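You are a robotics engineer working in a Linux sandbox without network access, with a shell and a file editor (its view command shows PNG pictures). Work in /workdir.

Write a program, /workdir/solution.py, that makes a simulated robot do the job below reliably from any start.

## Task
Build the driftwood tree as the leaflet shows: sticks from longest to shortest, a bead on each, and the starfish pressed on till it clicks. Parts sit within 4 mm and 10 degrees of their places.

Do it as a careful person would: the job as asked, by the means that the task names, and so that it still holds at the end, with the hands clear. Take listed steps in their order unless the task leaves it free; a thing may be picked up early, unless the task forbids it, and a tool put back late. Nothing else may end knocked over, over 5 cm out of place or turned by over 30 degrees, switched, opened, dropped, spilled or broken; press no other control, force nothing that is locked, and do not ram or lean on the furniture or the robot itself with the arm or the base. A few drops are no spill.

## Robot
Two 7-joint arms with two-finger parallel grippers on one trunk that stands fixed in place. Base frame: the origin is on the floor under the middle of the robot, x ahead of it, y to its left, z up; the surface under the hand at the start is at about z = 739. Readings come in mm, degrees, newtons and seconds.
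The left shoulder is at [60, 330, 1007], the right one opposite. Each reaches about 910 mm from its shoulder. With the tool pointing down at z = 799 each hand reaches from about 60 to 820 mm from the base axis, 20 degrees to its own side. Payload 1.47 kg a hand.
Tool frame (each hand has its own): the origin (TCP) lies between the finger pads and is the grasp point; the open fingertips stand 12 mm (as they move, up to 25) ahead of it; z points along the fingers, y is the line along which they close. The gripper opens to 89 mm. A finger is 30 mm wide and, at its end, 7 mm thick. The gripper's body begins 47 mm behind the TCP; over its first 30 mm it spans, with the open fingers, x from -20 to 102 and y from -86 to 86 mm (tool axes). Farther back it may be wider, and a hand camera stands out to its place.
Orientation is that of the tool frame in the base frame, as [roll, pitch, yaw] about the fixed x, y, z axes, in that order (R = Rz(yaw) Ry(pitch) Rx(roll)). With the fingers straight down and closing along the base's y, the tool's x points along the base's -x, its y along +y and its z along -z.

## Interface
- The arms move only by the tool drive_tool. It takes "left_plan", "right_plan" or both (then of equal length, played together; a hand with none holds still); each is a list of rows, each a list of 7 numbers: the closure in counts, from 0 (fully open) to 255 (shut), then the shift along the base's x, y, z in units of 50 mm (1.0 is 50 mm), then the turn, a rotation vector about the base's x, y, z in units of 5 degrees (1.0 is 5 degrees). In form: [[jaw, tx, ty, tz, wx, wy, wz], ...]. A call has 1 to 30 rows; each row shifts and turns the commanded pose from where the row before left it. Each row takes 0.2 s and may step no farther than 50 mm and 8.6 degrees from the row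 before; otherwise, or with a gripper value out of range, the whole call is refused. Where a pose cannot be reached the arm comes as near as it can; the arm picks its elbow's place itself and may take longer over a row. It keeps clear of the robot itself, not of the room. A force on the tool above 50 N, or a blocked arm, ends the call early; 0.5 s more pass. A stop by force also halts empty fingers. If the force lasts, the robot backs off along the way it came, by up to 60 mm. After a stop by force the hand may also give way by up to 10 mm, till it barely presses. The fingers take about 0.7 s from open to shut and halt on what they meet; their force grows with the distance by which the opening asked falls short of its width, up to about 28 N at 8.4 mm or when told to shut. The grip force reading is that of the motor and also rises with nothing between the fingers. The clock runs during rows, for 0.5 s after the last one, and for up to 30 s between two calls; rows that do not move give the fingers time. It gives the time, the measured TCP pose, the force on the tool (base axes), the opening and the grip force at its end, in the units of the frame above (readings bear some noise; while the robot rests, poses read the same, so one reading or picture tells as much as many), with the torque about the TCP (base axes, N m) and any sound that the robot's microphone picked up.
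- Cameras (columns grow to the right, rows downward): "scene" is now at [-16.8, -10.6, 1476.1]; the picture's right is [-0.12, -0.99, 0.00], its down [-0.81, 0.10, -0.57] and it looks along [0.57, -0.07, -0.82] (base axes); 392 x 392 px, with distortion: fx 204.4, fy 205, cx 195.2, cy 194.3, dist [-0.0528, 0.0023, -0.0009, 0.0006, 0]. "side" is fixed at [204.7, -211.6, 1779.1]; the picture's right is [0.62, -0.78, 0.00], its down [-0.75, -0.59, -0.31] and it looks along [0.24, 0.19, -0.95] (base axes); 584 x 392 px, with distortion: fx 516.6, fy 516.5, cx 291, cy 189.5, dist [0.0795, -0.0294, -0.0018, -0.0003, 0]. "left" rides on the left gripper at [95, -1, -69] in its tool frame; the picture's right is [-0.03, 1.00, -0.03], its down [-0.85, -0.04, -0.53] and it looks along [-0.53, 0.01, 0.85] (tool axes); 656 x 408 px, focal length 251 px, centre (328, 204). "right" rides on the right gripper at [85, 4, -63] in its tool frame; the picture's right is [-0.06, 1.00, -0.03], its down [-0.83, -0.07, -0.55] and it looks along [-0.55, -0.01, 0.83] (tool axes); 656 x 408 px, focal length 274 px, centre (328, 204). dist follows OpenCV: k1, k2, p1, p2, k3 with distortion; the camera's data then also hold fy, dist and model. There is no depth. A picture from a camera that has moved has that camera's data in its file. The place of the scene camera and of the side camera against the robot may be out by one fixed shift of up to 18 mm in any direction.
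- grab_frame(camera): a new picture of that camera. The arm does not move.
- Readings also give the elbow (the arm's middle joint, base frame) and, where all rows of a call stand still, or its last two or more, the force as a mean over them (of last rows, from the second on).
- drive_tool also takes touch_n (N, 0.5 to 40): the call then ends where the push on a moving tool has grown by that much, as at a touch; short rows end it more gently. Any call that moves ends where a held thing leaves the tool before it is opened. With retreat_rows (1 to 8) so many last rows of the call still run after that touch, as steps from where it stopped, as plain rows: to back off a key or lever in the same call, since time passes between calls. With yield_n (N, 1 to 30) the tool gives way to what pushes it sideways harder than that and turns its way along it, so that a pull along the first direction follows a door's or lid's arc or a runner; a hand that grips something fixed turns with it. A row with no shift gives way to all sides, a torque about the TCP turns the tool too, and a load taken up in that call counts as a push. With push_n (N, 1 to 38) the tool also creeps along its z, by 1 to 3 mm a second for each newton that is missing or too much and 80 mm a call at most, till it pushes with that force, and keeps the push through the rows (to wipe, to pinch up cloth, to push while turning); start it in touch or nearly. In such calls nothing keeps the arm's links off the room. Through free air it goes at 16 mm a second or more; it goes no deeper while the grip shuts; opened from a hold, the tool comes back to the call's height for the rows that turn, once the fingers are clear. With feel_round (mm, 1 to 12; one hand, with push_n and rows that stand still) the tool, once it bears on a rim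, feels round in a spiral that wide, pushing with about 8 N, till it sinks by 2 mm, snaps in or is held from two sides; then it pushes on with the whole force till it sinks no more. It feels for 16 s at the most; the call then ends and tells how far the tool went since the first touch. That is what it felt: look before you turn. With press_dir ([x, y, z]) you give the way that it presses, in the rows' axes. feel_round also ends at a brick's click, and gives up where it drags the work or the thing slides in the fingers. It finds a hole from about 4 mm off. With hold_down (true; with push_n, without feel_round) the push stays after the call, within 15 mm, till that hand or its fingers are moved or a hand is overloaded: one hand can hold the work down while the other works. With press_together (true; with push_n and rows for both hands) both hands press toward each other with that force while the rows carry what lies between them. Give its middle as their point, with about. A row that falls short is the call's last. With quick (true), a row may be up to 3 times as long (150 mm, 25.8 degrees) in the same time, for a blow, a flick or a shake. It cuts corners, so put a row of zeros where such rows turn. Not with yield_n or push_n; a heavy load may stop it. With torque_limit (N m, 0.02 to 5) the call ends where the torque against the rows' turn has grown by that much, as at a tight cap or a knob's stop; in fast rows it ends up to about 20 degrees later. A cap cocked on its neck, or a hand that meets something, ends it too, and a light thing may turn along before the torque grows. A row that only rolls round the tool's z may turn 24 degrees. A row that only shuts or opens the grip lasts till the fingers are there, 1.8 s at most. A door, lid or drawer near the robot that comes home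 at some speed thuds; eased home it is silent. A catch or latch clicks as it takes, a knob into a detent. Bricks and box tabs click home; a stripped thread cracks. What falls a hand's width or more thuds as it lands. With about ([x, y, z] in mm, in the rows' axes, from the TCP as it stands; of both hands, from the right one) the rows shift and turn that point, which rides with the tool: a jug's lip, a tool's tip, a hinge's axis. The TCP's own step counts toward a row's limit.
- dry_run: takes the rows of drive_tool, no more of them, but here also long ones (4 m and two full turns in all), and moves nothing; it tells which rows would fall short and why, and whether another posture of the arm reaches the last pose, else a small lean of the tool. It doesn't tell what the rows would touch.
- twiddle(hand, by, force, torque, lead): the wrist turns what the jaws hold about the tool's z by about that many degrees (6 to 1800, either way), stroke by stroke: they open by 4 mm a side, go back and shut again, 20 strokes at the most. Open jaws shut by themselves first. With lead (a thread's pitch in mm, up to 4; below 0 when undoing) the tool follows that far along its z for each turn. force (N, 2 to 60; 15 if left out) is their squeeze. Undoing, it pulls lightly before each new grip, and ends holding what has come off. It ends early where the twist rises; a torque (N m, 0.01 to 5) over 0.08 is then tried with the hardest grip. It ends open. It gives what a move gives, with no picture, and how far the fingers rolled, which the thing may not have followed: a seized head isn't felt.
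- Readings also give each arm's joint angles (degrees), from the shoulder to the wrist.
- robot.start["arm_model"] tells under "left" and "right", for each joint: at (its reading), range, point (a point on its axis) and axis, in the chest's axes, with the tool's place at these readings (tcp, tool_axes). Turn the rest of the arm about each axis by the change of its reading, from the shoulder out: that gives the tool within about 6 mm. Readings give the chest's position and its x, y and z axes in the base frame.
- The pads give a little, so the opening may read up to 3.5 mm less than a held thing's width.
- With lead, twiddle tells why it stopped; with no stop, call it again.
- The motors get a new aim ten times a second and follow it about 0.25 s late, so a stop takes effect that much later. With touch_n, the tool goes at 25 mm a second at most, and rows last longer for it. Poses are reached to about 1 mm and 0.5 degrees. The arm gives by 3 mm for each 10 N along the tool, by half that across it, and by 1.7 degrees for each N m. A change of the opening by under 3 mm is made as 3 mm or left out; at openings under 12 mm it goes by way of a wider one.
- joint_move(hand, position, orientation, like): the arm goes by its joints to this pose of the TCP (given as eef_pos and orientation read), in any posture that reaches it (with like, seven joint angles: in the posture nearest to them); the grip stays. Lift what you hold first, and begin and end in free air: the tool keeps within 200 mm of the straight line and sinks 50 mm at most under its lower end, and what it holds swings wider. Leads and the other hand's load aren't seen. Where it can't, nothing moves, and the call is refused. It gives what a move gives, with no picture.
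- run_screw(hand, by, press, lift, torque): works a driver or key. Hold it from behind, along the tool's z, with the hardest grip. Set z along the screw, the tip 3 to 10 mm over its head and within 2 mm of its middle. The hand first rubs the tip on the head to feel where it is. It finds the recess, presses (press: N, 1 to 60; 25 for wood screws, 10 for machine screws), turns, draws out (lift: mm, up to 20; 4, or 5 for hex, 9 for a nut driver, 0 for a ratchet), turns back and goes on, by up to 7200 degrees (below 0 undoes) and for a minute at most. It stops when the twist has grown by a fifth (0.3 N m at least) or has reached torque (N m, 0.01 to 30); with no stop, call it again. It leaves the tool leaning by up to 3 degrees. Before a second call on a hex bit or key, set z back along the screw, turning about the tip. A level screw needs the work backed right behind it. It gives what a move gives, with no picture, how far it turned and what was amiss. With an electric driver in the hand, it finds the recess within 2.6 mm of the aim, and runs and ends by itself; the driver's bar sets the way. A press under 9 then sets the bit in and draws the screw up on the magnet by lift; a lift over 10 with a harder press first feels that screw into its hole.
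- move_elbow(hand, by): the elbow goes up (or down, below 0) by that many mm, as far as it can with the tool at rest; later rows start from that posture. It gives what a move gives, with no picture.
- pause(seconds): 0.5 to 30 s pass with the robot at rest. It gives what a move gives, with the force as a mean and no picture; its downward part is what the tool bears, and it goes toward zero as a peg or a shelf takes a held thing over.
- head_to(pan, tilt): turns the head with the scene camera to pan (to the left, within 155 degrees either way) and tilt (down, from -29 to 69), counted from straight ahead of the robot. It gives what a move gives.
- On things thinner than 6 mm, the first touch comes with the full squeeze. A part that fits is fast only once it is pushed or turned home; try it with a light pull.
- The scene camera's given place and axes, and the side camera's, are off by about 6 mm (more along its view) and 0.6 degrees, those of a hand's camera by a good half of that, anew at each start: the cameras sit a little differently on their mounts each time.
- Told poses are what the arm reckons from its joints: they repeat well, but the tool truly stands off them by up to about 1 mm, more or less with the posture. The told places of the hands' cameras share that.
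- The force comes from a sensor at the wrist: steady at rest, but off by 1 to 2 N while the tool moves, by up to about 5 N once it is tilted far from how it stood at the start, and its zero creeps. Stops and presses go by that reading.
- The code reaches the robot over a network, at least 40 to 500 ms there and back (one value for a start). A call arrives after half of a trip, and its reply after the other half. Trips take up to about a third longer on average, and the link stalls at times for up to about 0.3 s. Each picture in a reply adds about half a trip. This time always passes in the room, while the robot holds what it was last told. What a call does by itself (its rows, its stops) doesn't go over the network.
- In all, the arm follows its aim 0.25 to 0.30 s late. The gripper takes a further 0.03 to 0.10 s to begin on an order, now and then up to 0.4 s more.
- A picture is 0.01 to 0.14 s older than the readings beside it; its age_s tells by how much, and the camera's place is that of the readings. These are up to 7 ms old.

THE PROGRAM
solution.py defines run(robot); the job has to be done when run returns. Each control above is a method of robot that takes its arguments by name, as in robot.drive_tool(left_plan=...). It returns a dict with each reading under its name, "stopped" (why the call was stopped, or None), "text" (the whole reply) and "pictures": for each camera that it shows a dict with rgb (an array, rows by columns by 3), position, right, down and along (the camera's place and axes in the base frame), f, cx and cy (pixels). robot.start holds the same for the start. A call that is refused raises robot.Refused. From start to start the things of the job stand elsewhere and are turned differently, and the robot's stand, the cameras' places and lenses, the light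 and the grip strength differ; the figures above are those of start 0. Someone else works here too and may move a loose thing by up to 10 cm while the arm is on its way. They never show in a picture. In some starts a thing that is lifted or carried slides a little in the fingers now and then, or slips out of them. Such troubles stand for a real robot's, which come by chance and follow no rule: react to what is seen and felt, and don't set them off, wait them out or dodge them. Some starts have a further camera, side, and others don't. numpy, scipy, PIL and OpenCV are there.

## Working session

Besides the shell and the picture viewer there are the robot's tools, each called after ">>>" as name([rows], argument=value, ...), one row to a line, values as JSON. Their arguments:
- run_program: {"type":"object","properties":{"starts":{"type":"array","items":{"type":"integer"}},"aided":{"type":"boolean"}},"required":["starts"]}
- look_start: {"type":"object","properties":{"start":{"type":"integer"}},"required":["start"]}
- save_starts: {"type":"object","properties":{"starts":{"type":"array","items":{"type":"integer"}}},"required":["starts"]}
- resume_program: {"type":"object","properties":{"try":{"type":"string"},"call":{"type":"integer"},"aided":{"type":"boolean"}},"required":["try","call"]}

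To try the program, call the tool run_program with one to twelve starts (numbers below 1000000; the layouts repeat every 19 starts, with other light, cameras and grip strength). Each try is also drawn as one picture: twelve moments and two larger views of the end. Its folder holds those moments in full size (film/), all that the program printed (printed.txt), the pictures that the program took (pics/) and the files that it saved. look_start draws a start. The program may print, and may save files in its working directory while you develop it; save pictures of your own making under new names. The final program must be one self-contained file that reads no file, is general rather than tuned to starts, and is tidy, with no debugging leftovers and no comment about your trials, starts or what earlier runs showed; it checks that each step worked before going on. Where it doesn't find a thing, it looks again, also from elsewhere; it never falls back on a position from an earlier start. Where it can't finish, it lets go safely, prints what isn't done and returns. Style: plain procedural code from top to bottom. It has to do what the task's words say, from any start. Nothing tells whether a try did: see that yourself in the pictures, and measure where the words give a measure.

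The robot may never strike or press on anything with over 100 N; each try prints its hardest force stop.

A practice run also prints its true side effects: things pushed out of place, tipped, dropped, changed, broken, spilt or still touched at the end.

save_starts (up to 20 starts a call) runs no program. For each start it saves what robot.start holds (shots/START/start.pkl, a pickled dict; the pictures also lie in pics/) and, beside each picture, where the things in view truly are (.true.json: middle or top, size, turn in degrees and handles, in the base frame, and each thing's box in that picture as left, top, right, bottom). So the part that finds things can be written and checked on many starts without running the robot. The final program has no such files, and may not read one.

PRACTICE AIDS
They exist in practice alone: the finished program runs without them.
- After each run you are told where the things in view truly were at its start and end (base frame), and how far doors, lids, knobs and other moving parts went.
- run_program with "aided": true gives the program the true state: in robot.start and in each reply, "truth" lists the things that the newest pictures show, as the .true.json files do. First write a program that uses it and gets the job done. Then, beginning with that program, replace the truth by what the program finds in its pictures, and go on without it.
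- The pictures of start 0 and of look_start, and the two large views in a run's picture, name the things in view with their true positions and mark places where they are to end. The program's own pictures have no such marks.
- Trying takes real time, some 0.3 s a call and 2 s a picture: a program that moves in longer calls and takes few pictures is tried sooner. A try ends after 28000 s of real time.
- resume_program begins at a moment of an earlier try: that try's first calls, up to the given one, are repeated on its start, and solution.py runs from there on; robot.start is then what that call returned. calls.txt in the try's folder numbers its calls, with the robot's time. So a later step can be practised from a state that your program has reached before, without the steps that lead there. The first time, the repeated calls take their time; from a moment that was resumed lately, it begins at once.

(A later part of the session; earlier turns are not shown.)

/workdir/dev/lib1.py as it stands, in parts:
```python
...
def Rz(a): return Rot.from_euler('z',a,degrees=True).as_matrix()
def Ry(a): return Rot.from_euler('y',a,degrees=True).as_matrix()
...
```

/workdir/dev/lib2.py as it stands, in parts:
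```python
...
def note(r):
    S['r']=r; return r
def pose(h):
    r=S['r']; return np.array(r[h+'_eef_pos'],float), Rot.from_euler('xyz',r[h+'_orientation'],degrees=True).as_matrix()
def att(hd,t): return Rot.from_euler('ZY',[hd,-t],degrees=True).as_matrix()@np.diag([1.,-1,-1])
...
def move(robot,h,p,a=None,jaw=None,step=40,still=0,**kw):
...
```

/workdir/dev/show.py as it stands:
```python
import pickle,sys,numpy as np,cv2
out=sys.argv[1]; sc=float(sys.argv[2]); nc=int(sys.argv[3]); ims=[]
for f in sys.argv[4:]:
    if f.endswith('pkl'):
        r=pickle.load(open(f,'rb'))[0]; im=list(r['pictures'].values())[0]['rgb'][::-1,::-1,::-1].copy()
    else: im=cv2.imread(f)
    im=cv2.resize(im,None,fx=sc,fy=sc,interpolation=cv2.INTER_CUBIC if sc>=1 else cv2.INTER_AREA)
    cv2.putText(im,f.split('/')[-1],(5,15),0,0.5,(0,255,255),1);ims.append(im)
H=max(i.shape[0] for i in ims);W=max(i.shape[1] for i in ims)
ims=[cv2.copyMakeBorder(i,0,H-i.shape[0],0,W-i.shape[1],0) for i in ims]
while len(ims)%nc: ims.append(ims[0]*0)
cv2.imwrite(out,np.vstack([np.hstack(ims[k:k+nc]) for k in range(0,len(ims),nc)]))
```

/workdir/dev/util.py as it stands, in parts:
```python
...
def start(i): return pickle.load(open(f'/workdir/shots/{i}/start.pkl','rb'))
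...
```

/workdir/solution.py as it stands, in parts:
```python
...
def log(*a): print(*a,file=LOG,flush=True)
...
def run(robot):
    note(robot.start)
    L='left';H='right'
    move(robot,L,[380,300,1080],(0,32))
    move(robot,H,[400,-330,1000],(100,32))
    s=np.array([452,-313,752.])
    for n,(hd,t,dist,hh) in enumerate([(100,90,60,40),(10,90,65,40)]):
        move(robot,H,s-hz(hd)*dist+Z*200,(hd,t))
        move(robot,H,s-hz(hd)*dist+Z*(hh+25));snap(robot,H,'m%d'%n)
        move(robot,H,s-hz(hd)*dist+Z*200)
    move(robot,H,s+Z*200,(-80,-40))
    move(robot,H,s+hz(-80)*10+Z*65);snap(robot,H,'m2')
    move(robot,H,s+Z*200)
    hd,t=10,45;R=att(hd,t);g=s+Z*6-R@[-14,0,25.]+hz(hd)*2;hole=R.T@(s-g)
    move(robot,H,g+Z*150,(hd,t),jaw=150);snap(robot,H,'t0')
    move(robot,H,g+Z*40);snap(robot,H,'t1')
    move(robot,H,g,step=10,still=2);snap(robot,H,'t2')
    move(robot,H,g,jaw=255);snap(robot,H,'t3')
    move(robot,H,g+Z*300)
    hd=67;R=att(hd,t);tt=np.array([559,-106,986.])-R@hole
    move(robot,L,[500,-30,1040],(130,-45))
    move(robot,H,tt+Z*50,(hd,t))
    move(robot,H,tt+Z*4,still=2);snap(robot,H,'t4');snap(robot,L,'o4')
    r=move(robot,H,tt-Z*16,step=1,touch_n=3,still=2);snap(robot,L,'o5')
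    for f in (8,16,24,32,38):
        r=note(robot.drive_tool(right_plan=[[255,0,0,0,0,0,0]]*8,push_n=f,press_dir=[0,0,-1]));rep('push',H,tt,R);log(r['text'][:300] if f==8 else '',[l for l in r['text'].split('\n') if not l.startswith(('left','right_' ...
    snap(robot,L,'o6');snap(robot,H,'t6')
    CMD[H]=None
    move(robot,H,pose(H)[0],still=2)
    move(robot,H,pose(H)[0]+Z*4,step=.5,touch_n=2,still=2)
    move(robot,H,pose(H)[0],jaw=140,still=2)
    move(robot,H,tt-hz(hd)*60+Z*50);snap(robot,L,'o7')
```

View /workdir/view/a.png

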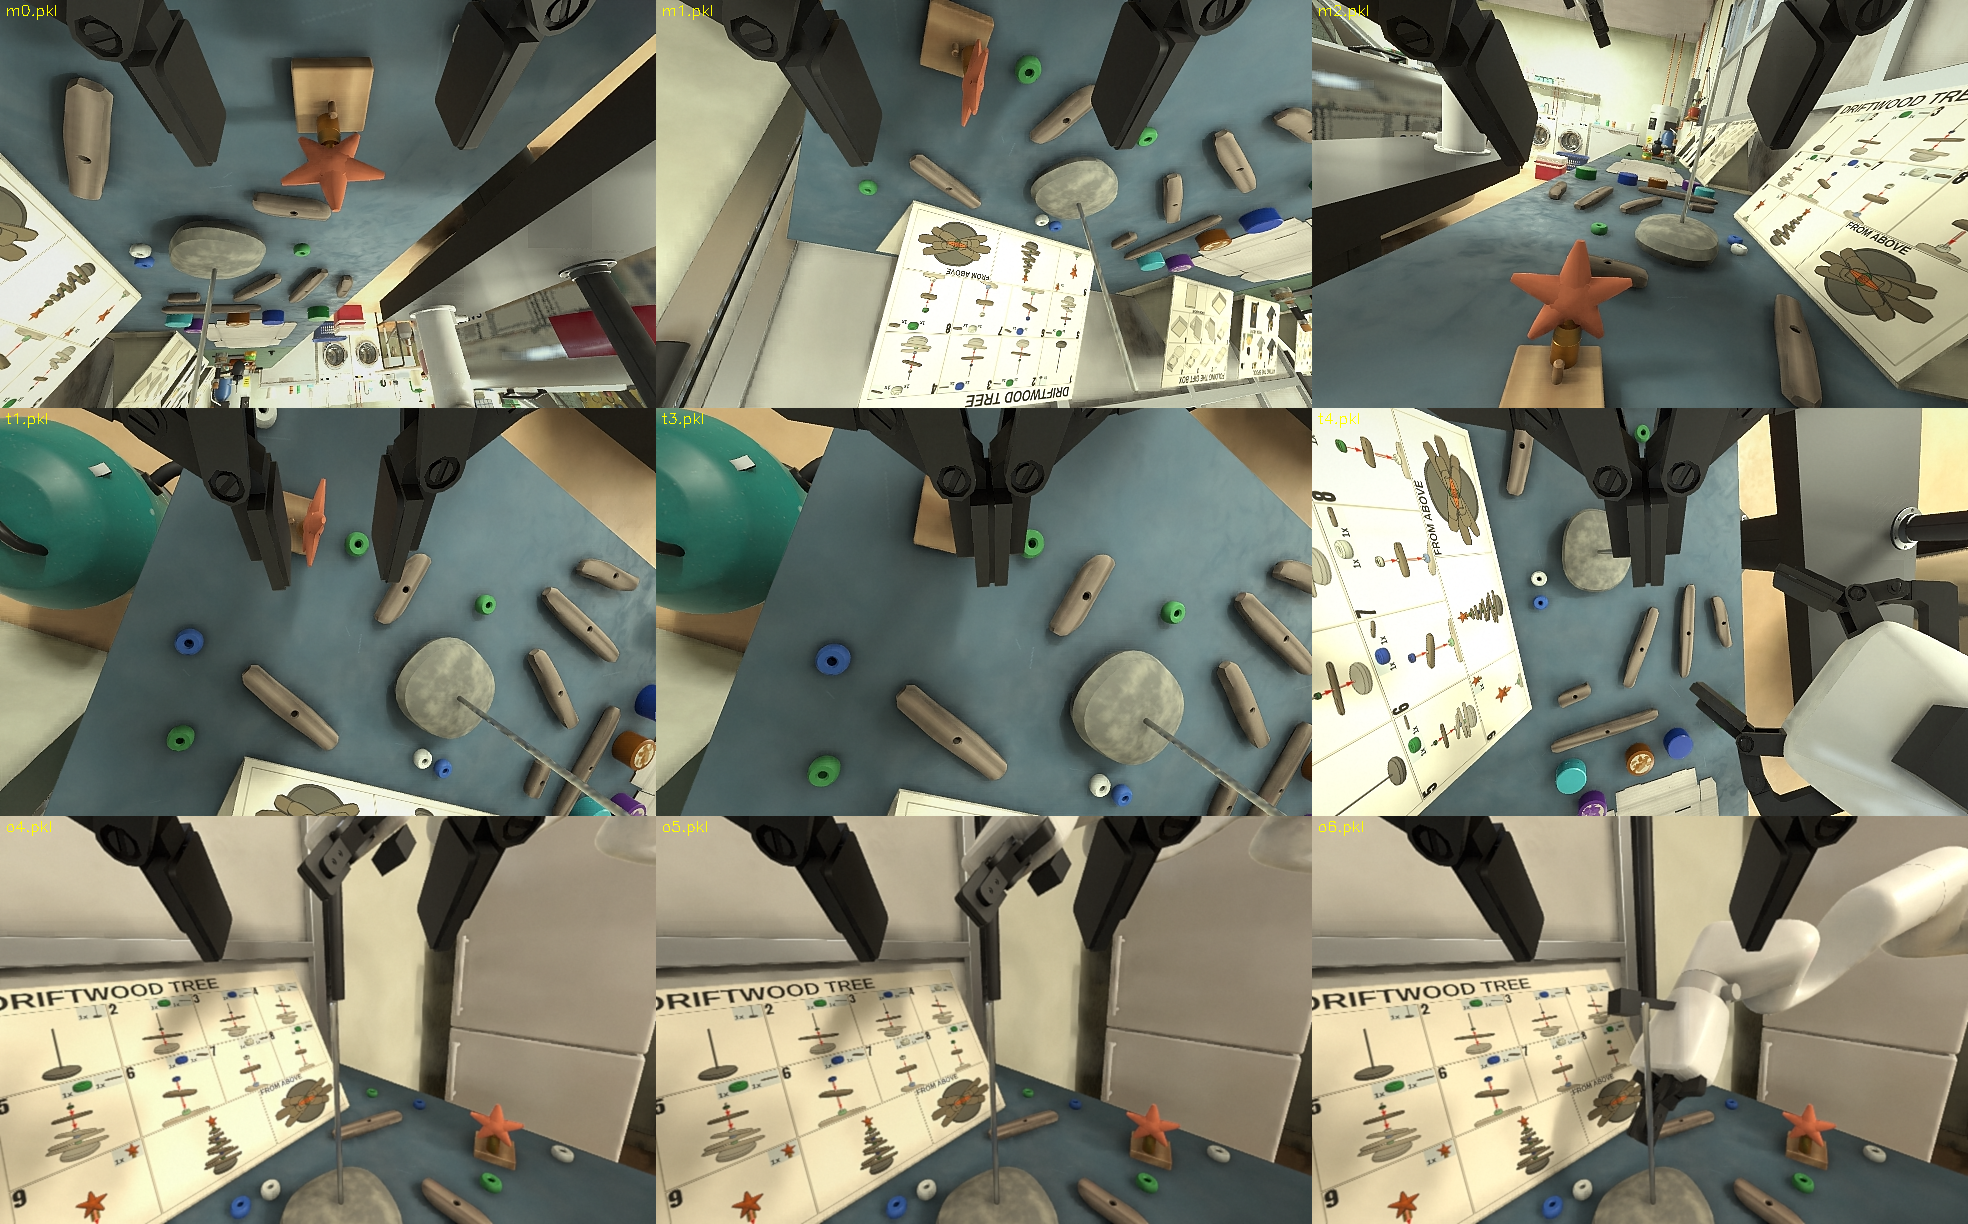

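```bash
cd /workdir; R=runs/008_start0; cut -c1-430 $R/log.txt | sed 's/  */ /g' | sed -n 3,8p | grep mv; python3 - <<'E'
s=open('solution.py').read()
a=s.index("    for n,(hd,t,dist,hh)"); b=s.index("    hd,t=10,45")
s=s[:a]+s[b:]
s=s.replace("log(r['text'][:300] if f==8 else '',","log(")
open('solution.py','w').write(s)
E
```

```text
mv r [ 462.4 -372.1 952. ] err [0.4 0.3 0.5] [0. 0.2 0. ] F [0.6, -1.0, -0.1] w 88.8 [ 87 -75 -104 108 11 88 -108] 11.7 
mv r [ 462.4 -372.1 817. ] err [ 0.1 -0. 0. ] [0.1 0.2 0. ] F [0.7, -1.0, 0.0] w 88.8 [ 94 -85 -117 101 2 87 -117] 13.4 
mv r [ 462.4 -372.1 952. ] err [-0. 0.6 0.6] [-0.2 0.2 0. ] F [0.6, -0.9, -0.3] w 88.8 [ 87 -75 -105 108 11 88 -108] 15.9 
mv r [ 388. -324.3 952. ] err [15.9 -9.2 0.5] [ 0.1 0.2 18.7] F [0.7, 0.4, 0.1] w 88.8 [ 32 -88 -129 180 -62 -3 -67] 19.6 {'right hand out of reach, approached as far as the arm can': "row 10 (row 10: the arm would meet the robot's body; short by 4.0 mm and 4.0 degrees)"}
mv r [ 388. -324.3 817. ] err [15.4 -9. 71.5] [ 0. -0. 18.8] F [0.6, 0.7, 0.4] w 88.8 [ 27 -98 -147 173 -74 6 -74] 21.3 {'right hand out of reach, approached as far as the arm can': "row 2 (row 2: the arm would meet the robot's body; short by 4.0 mm and 0.0 degrees)"}
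```

>>> run_program(starts=[0], aided=true)

```text
start 0: the program ran to its end; ended at 62 s after 30 calls; force stops 0; side effects: none; picture: runs/009_start0/film.png
truly, at the start (base frame, mm): stone tree base middle [559.0, -106.0, 862.0], turned -113.0 degrees; driftwood stick middle [625.0, 208.0, 747.0], turned -4.0 degrees; sea glass bead middle [446.0, -260.0, 745.0], turned -138.0 degrees; driftwood stick middle [437.0, 72.0, 747.0], turned -103.0 degrees; sea glass bead middle [578.0, -377.0, 745.0], turned -44.0 degrees; driftwood stick middle [528.0, 74.0, 747.0], turned -124.0 degrees; sea glass bead middle [377.0, -373.0, 745.0], turned -166.0 degrees; driftwood stick middle [622.0, -266.0, 747.0], turned -116.0 degrees; sea glass bead middle [455.0, -89.0, 745.0], turned 159.0 degrees; driftwood stick middle [364.0, 75.0, 747.0], turned -90.0 degrees; sea glass bead middle [665.0, -50.0, 745.0], turned -161.0 degrees; driftwood stick middle [470.0, -198.0, 747.0], turned 171.0 degrees; sea glass bead middle [656.0, -87.0, 745.0], turned 90.0 degrees; driftwood stick middle [660.0, 120.0, 747.0], turned 4.0 degrees; sea glass bead middle [671.0, -361.0, 745.0], turned 53.0 degrees; starfish topper middle [452.0, -313.0, 788.0], turned 10.0 degrees
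truly, at the end (base frame, mm): stone tree base middle [559.0, -107.0, 862.0], turned -111.0 degrees; driftwood stick middle [625.0, 208.0, 747.0], turned -4.0 degrees; sea glass bead middle [446.0, -260.0, 745.0], turned -138.0 degrees; driftwood stick middle [437.0, 72.0, 747.0], turned -103.0 degrees; sea glass bead middle [578.0, -377.0, 745.0], turned -44.0 degrees; driftwood stick middle [528.0, 74.0, 747.0], turned -124.0 degrees; sea glass bead middle [377.0, -373.0, 745.0], turned -166.0 degrees; driftwood stick middle [622.0, -266.0, 747.0], turned -116.0 degrees; sea glass bead middle [455.0, -89.0, 745.0], turned 159.0 degrees; driftwood stick middle [364.0, 75.0, 747.0], turned -90.0 degrees; sea glass bead middle [665.0, -50.0, 745.0], turned -161.0 degrees; driftwood stick middle [470.0, -198.0, 747.0], turned 171.0 degrees; sea glass bead middle [656.0, -87.0, 745.0], turned 90.0 degrees; driftwood stick middle [660.0, 120.0, 747.0], turned 4.0 degrees; sea glass bead middle [671.0, -361.0, 745.0], turned 53.0 degrees; starfish topper middle [559.0, -107.0, 1006.0], turned 65.0 degrees
```

```bash
cd /workdir; R=runs/009_start0; cut -c1-330 $R/log.txt | sed 's/  */ /g; s/(.stone tree b., .559.0, -106.0, 862.0., -113.0, 0)//' | tail -n +7 | grep -v "^\[\"right joints allow[^,]*,[^,]*$"; python3 dev/show.py view/a.png 1 3 $R/t[134].pkl $R/o[457].pkl
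```

```text
mv r [ 446.3 -314. 785.6] err [ 0.7 -0.1 -0.2] [ 0.1 -0.2 -0. ] F [0.5, 0.5, 0.3] w 37.2 [ 40 34 -48 168 -28 -66 23] 17.9 
t2 [, ('starfish top', [452.0, -313.0, 788.0], 10.0, 0)]
mv r [ 446.3 -314. 785.6] err [ 0.7 -0.2 0.1] [ 0.1 -0.3 -0. ] F [0.5, 0.3, 1.1] w 14.8 [ 40 34 -48 168 -28 -66 23] 20.1 
t3 [, ('starfish top', [451.0, -313.0, 788.0], 6.0, 0)]
mv r [ 446.3 -314. 1085.6] err [ 0.7 0.6 -1.1] [ 0.2 0.1 -0.1] F [0.2, 0.5, 0.0] w 14.8 [ -3 -50 3 157 19 30 -22] 24.3 
mv l [ 500. -30. 1040.] err [ 0.5 -0.4 0.4] [-0. 0.2 0.2] F [0.1, -0.3, -0.3] w 88.8 [-30 -14 67 127 59 22 124] 29.6 
mv r [ 556.7 -111.3 1069.6] err [ 0.9 -0.8 -0.5] [-0.2 -0.2 -0. ] F [0.2, -0.3, -0.1] w 14.8 [ 42 -7 -27 120 46 46 -81] 33.0 
mv r [ 556.7 -111.3 1023.6] err [ 1.2 -0.1 0.2] [-0.2 -0.2 -0. ] F [0.2, -0.3, -0.1] w 14.8 [ 42 -4 -27 124 53 42 -88] 35.5 
t4 [, ('starfish top', [559.0, -108.0, 1026.0], 63.0, 1)]
o4 [, ('starfish top', [559.0, -108.0, 1026.0], 63.0, 1)]
mv r [ 556.7 -111.3 1003.6] err [ 1.2 0.9 15. ] [-0.2 -0.2 -0. ] F [0.2, -0.1, 0.7] w 14.8 [ 42 -4 -27 124 54 42 -89] 39.2 stopped in row 8 (right hand): the force on the tool changed by as much as was asked; the 
o5 [, ('starfish top', [559.0, -107.0, 1021.0], 63.0, 1)]
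push r [ 556.7 -111.3 1019.6] err [ 0.9 0.3 -12.5] [ 0.1 -0. 0. ] F [0.3, 1.5, 0.7] w 14.8 [ 42 -3 -27 125 56 41 -91] 42.3 
push r [ 556.7 -111.3 1019.6] err [ 1.7 1.7 -14.2] [ 0.7 -0.5 0.2] F [-3.7, 2.4, 15.4] w 14.8 [ 42 -2 -27 125 58 41 -93] 44.9 
push r [ 556.7 -111.3 1019.6] err [ 1.9 1.9 -15.1] [ 0.8 -0.6 0.1] F [-4.7, 2.3, 23.3] w 14.8 [ 42 -2 -27 125 58 41 -94] 47.4 {'heard': 'snap'}
["right joints allow a turn about the tool's z of: [270.0, -80.0]", 'heard: snap']
push r [ 556.7 -111.3 1019.6] err [ 2.6 1.8 -16.5] [ 1.3 -1. 0.2] F [-7.4, 1.3, 31.5] w 14.8 [ 41 -2 -27 125 59 41 -95] 50.0 
push r [ 556.7 -111.3 1019.6] err [ 2.9 1.6 -23.6] [ 1.4 -1. 0.2] F [-9.1, 0.6, 37.1] w 14.8 [ 41 -1 -27 126 61 41 -96] 52.6 
o6 [('stone tree b', [560.0, -106.0, 863.0], -112.0, 0), ('starfish top', [561.0, -106.0, 1007.0], 64.0, 0)]
t6 [('stone tree b', [560.0, -106.0, 863.0], -112.0, 0), ('starfish top', [561.0, -106.0, 1007.0], 64.0, 0)]
mv r [ 559.6 -109.7 996. ] err [ 0.4 0.1 -0.5] [ 0.4 -0.4 -0.1] F [-8.3, 1.4, 36.0] w 14.8 [ 41 -1 -27 125 59 41 -94] 55.3 
mv r [ 560. -109.6 999.5] err [-0.1 0.1 -4.1] [ 0.1 -0.2 -0. ] F [-7.6, 1.1, 32.0] w 14.8 [ 41 -1 -27 125 58 41 -94] 58.2 
mv r [ 559.9 -109.5 995.4] err [ -0.1 -4.6 -17.3] [-1.2 0.3 -0.5] F [-4.1, -3.8, 14.7] w 40.4 [ 41 0 -27 126 59 40 -95] 59.8 
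mv r [ 533.3 -166.5 1069.6] err [ -2.6 -1.7 -27.8] [-1.3 1. -0.2] F [0.3, 0.1, -0.1] w 40.4 [ 36 -13 -28 128 44 47 -85] 61.3 
o7 [('stone tree b', [559.0, -107.0, 862.0], -111.0, 0), ('starfish top', [559.0, -107.0, 1006.0], 65.0, 0)]
```

View /workdir/view/a.png

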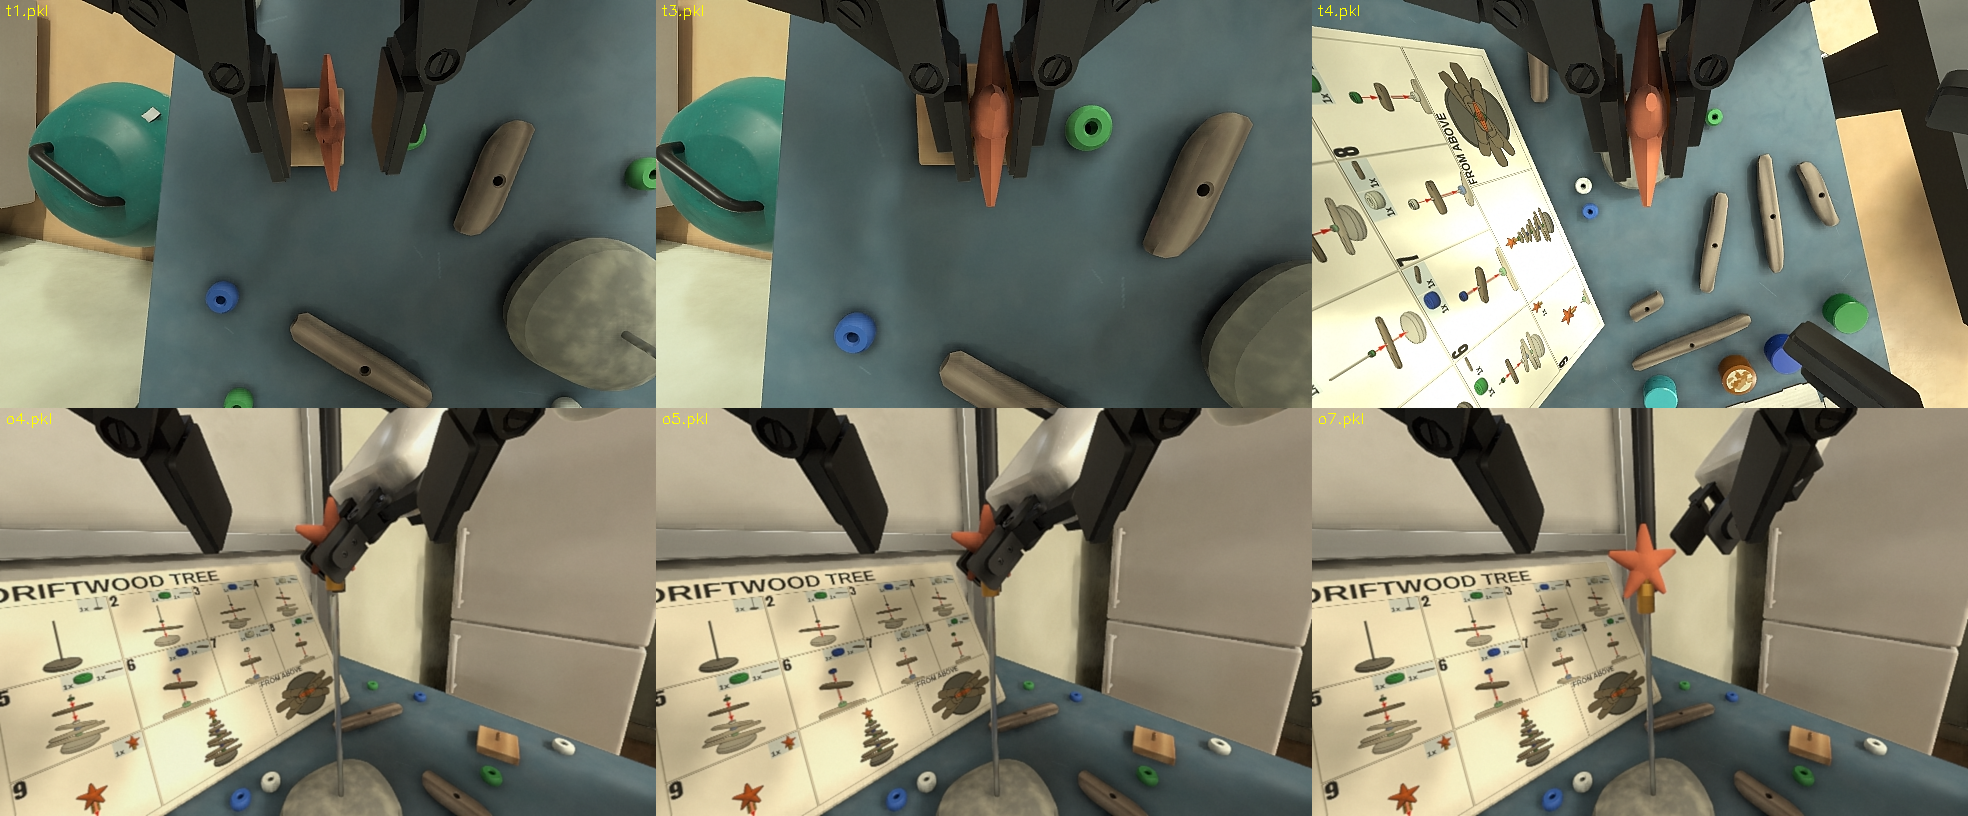

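```bash
cd /workdir
cat dev/lib2.py > solution.py; cat >> solution.py <<'E'
def run(robot):
    note(robot.start)
    C=np.array([-15,0,25.])
    for h in('left','right'):
        p=pose(h)[0];p[2]=1110;move(robot,h,p)
    move(robot,'right',[370,-400,1110],(130,20))
    for h,sg in(('left',1),('right',-1)):
        for k,(x,y,hd,t) in enumerate([(400,230,-120,22),(430,70,-60,42),(560,230,0,32),(380,330,50,32)]):
            move(robot,h,np.array([x,sg*y,1075])-att(sg*hd,t)@C,(sg*hd,t),still=1);robot.grab_frame(camera=h)
        if h=='left': move(robot,h,[400,470,1100],(0,25))
    T=[t for t in robot.start['truth'] if 'base' in t['name']][0]['centre']
    move(robot,h,np.array([T[0]+20,T[1],1075])-att(0,62)@C,(0,62),still=1);robot.grab_frame(camera=h)
E
```

```text
(no output)
```

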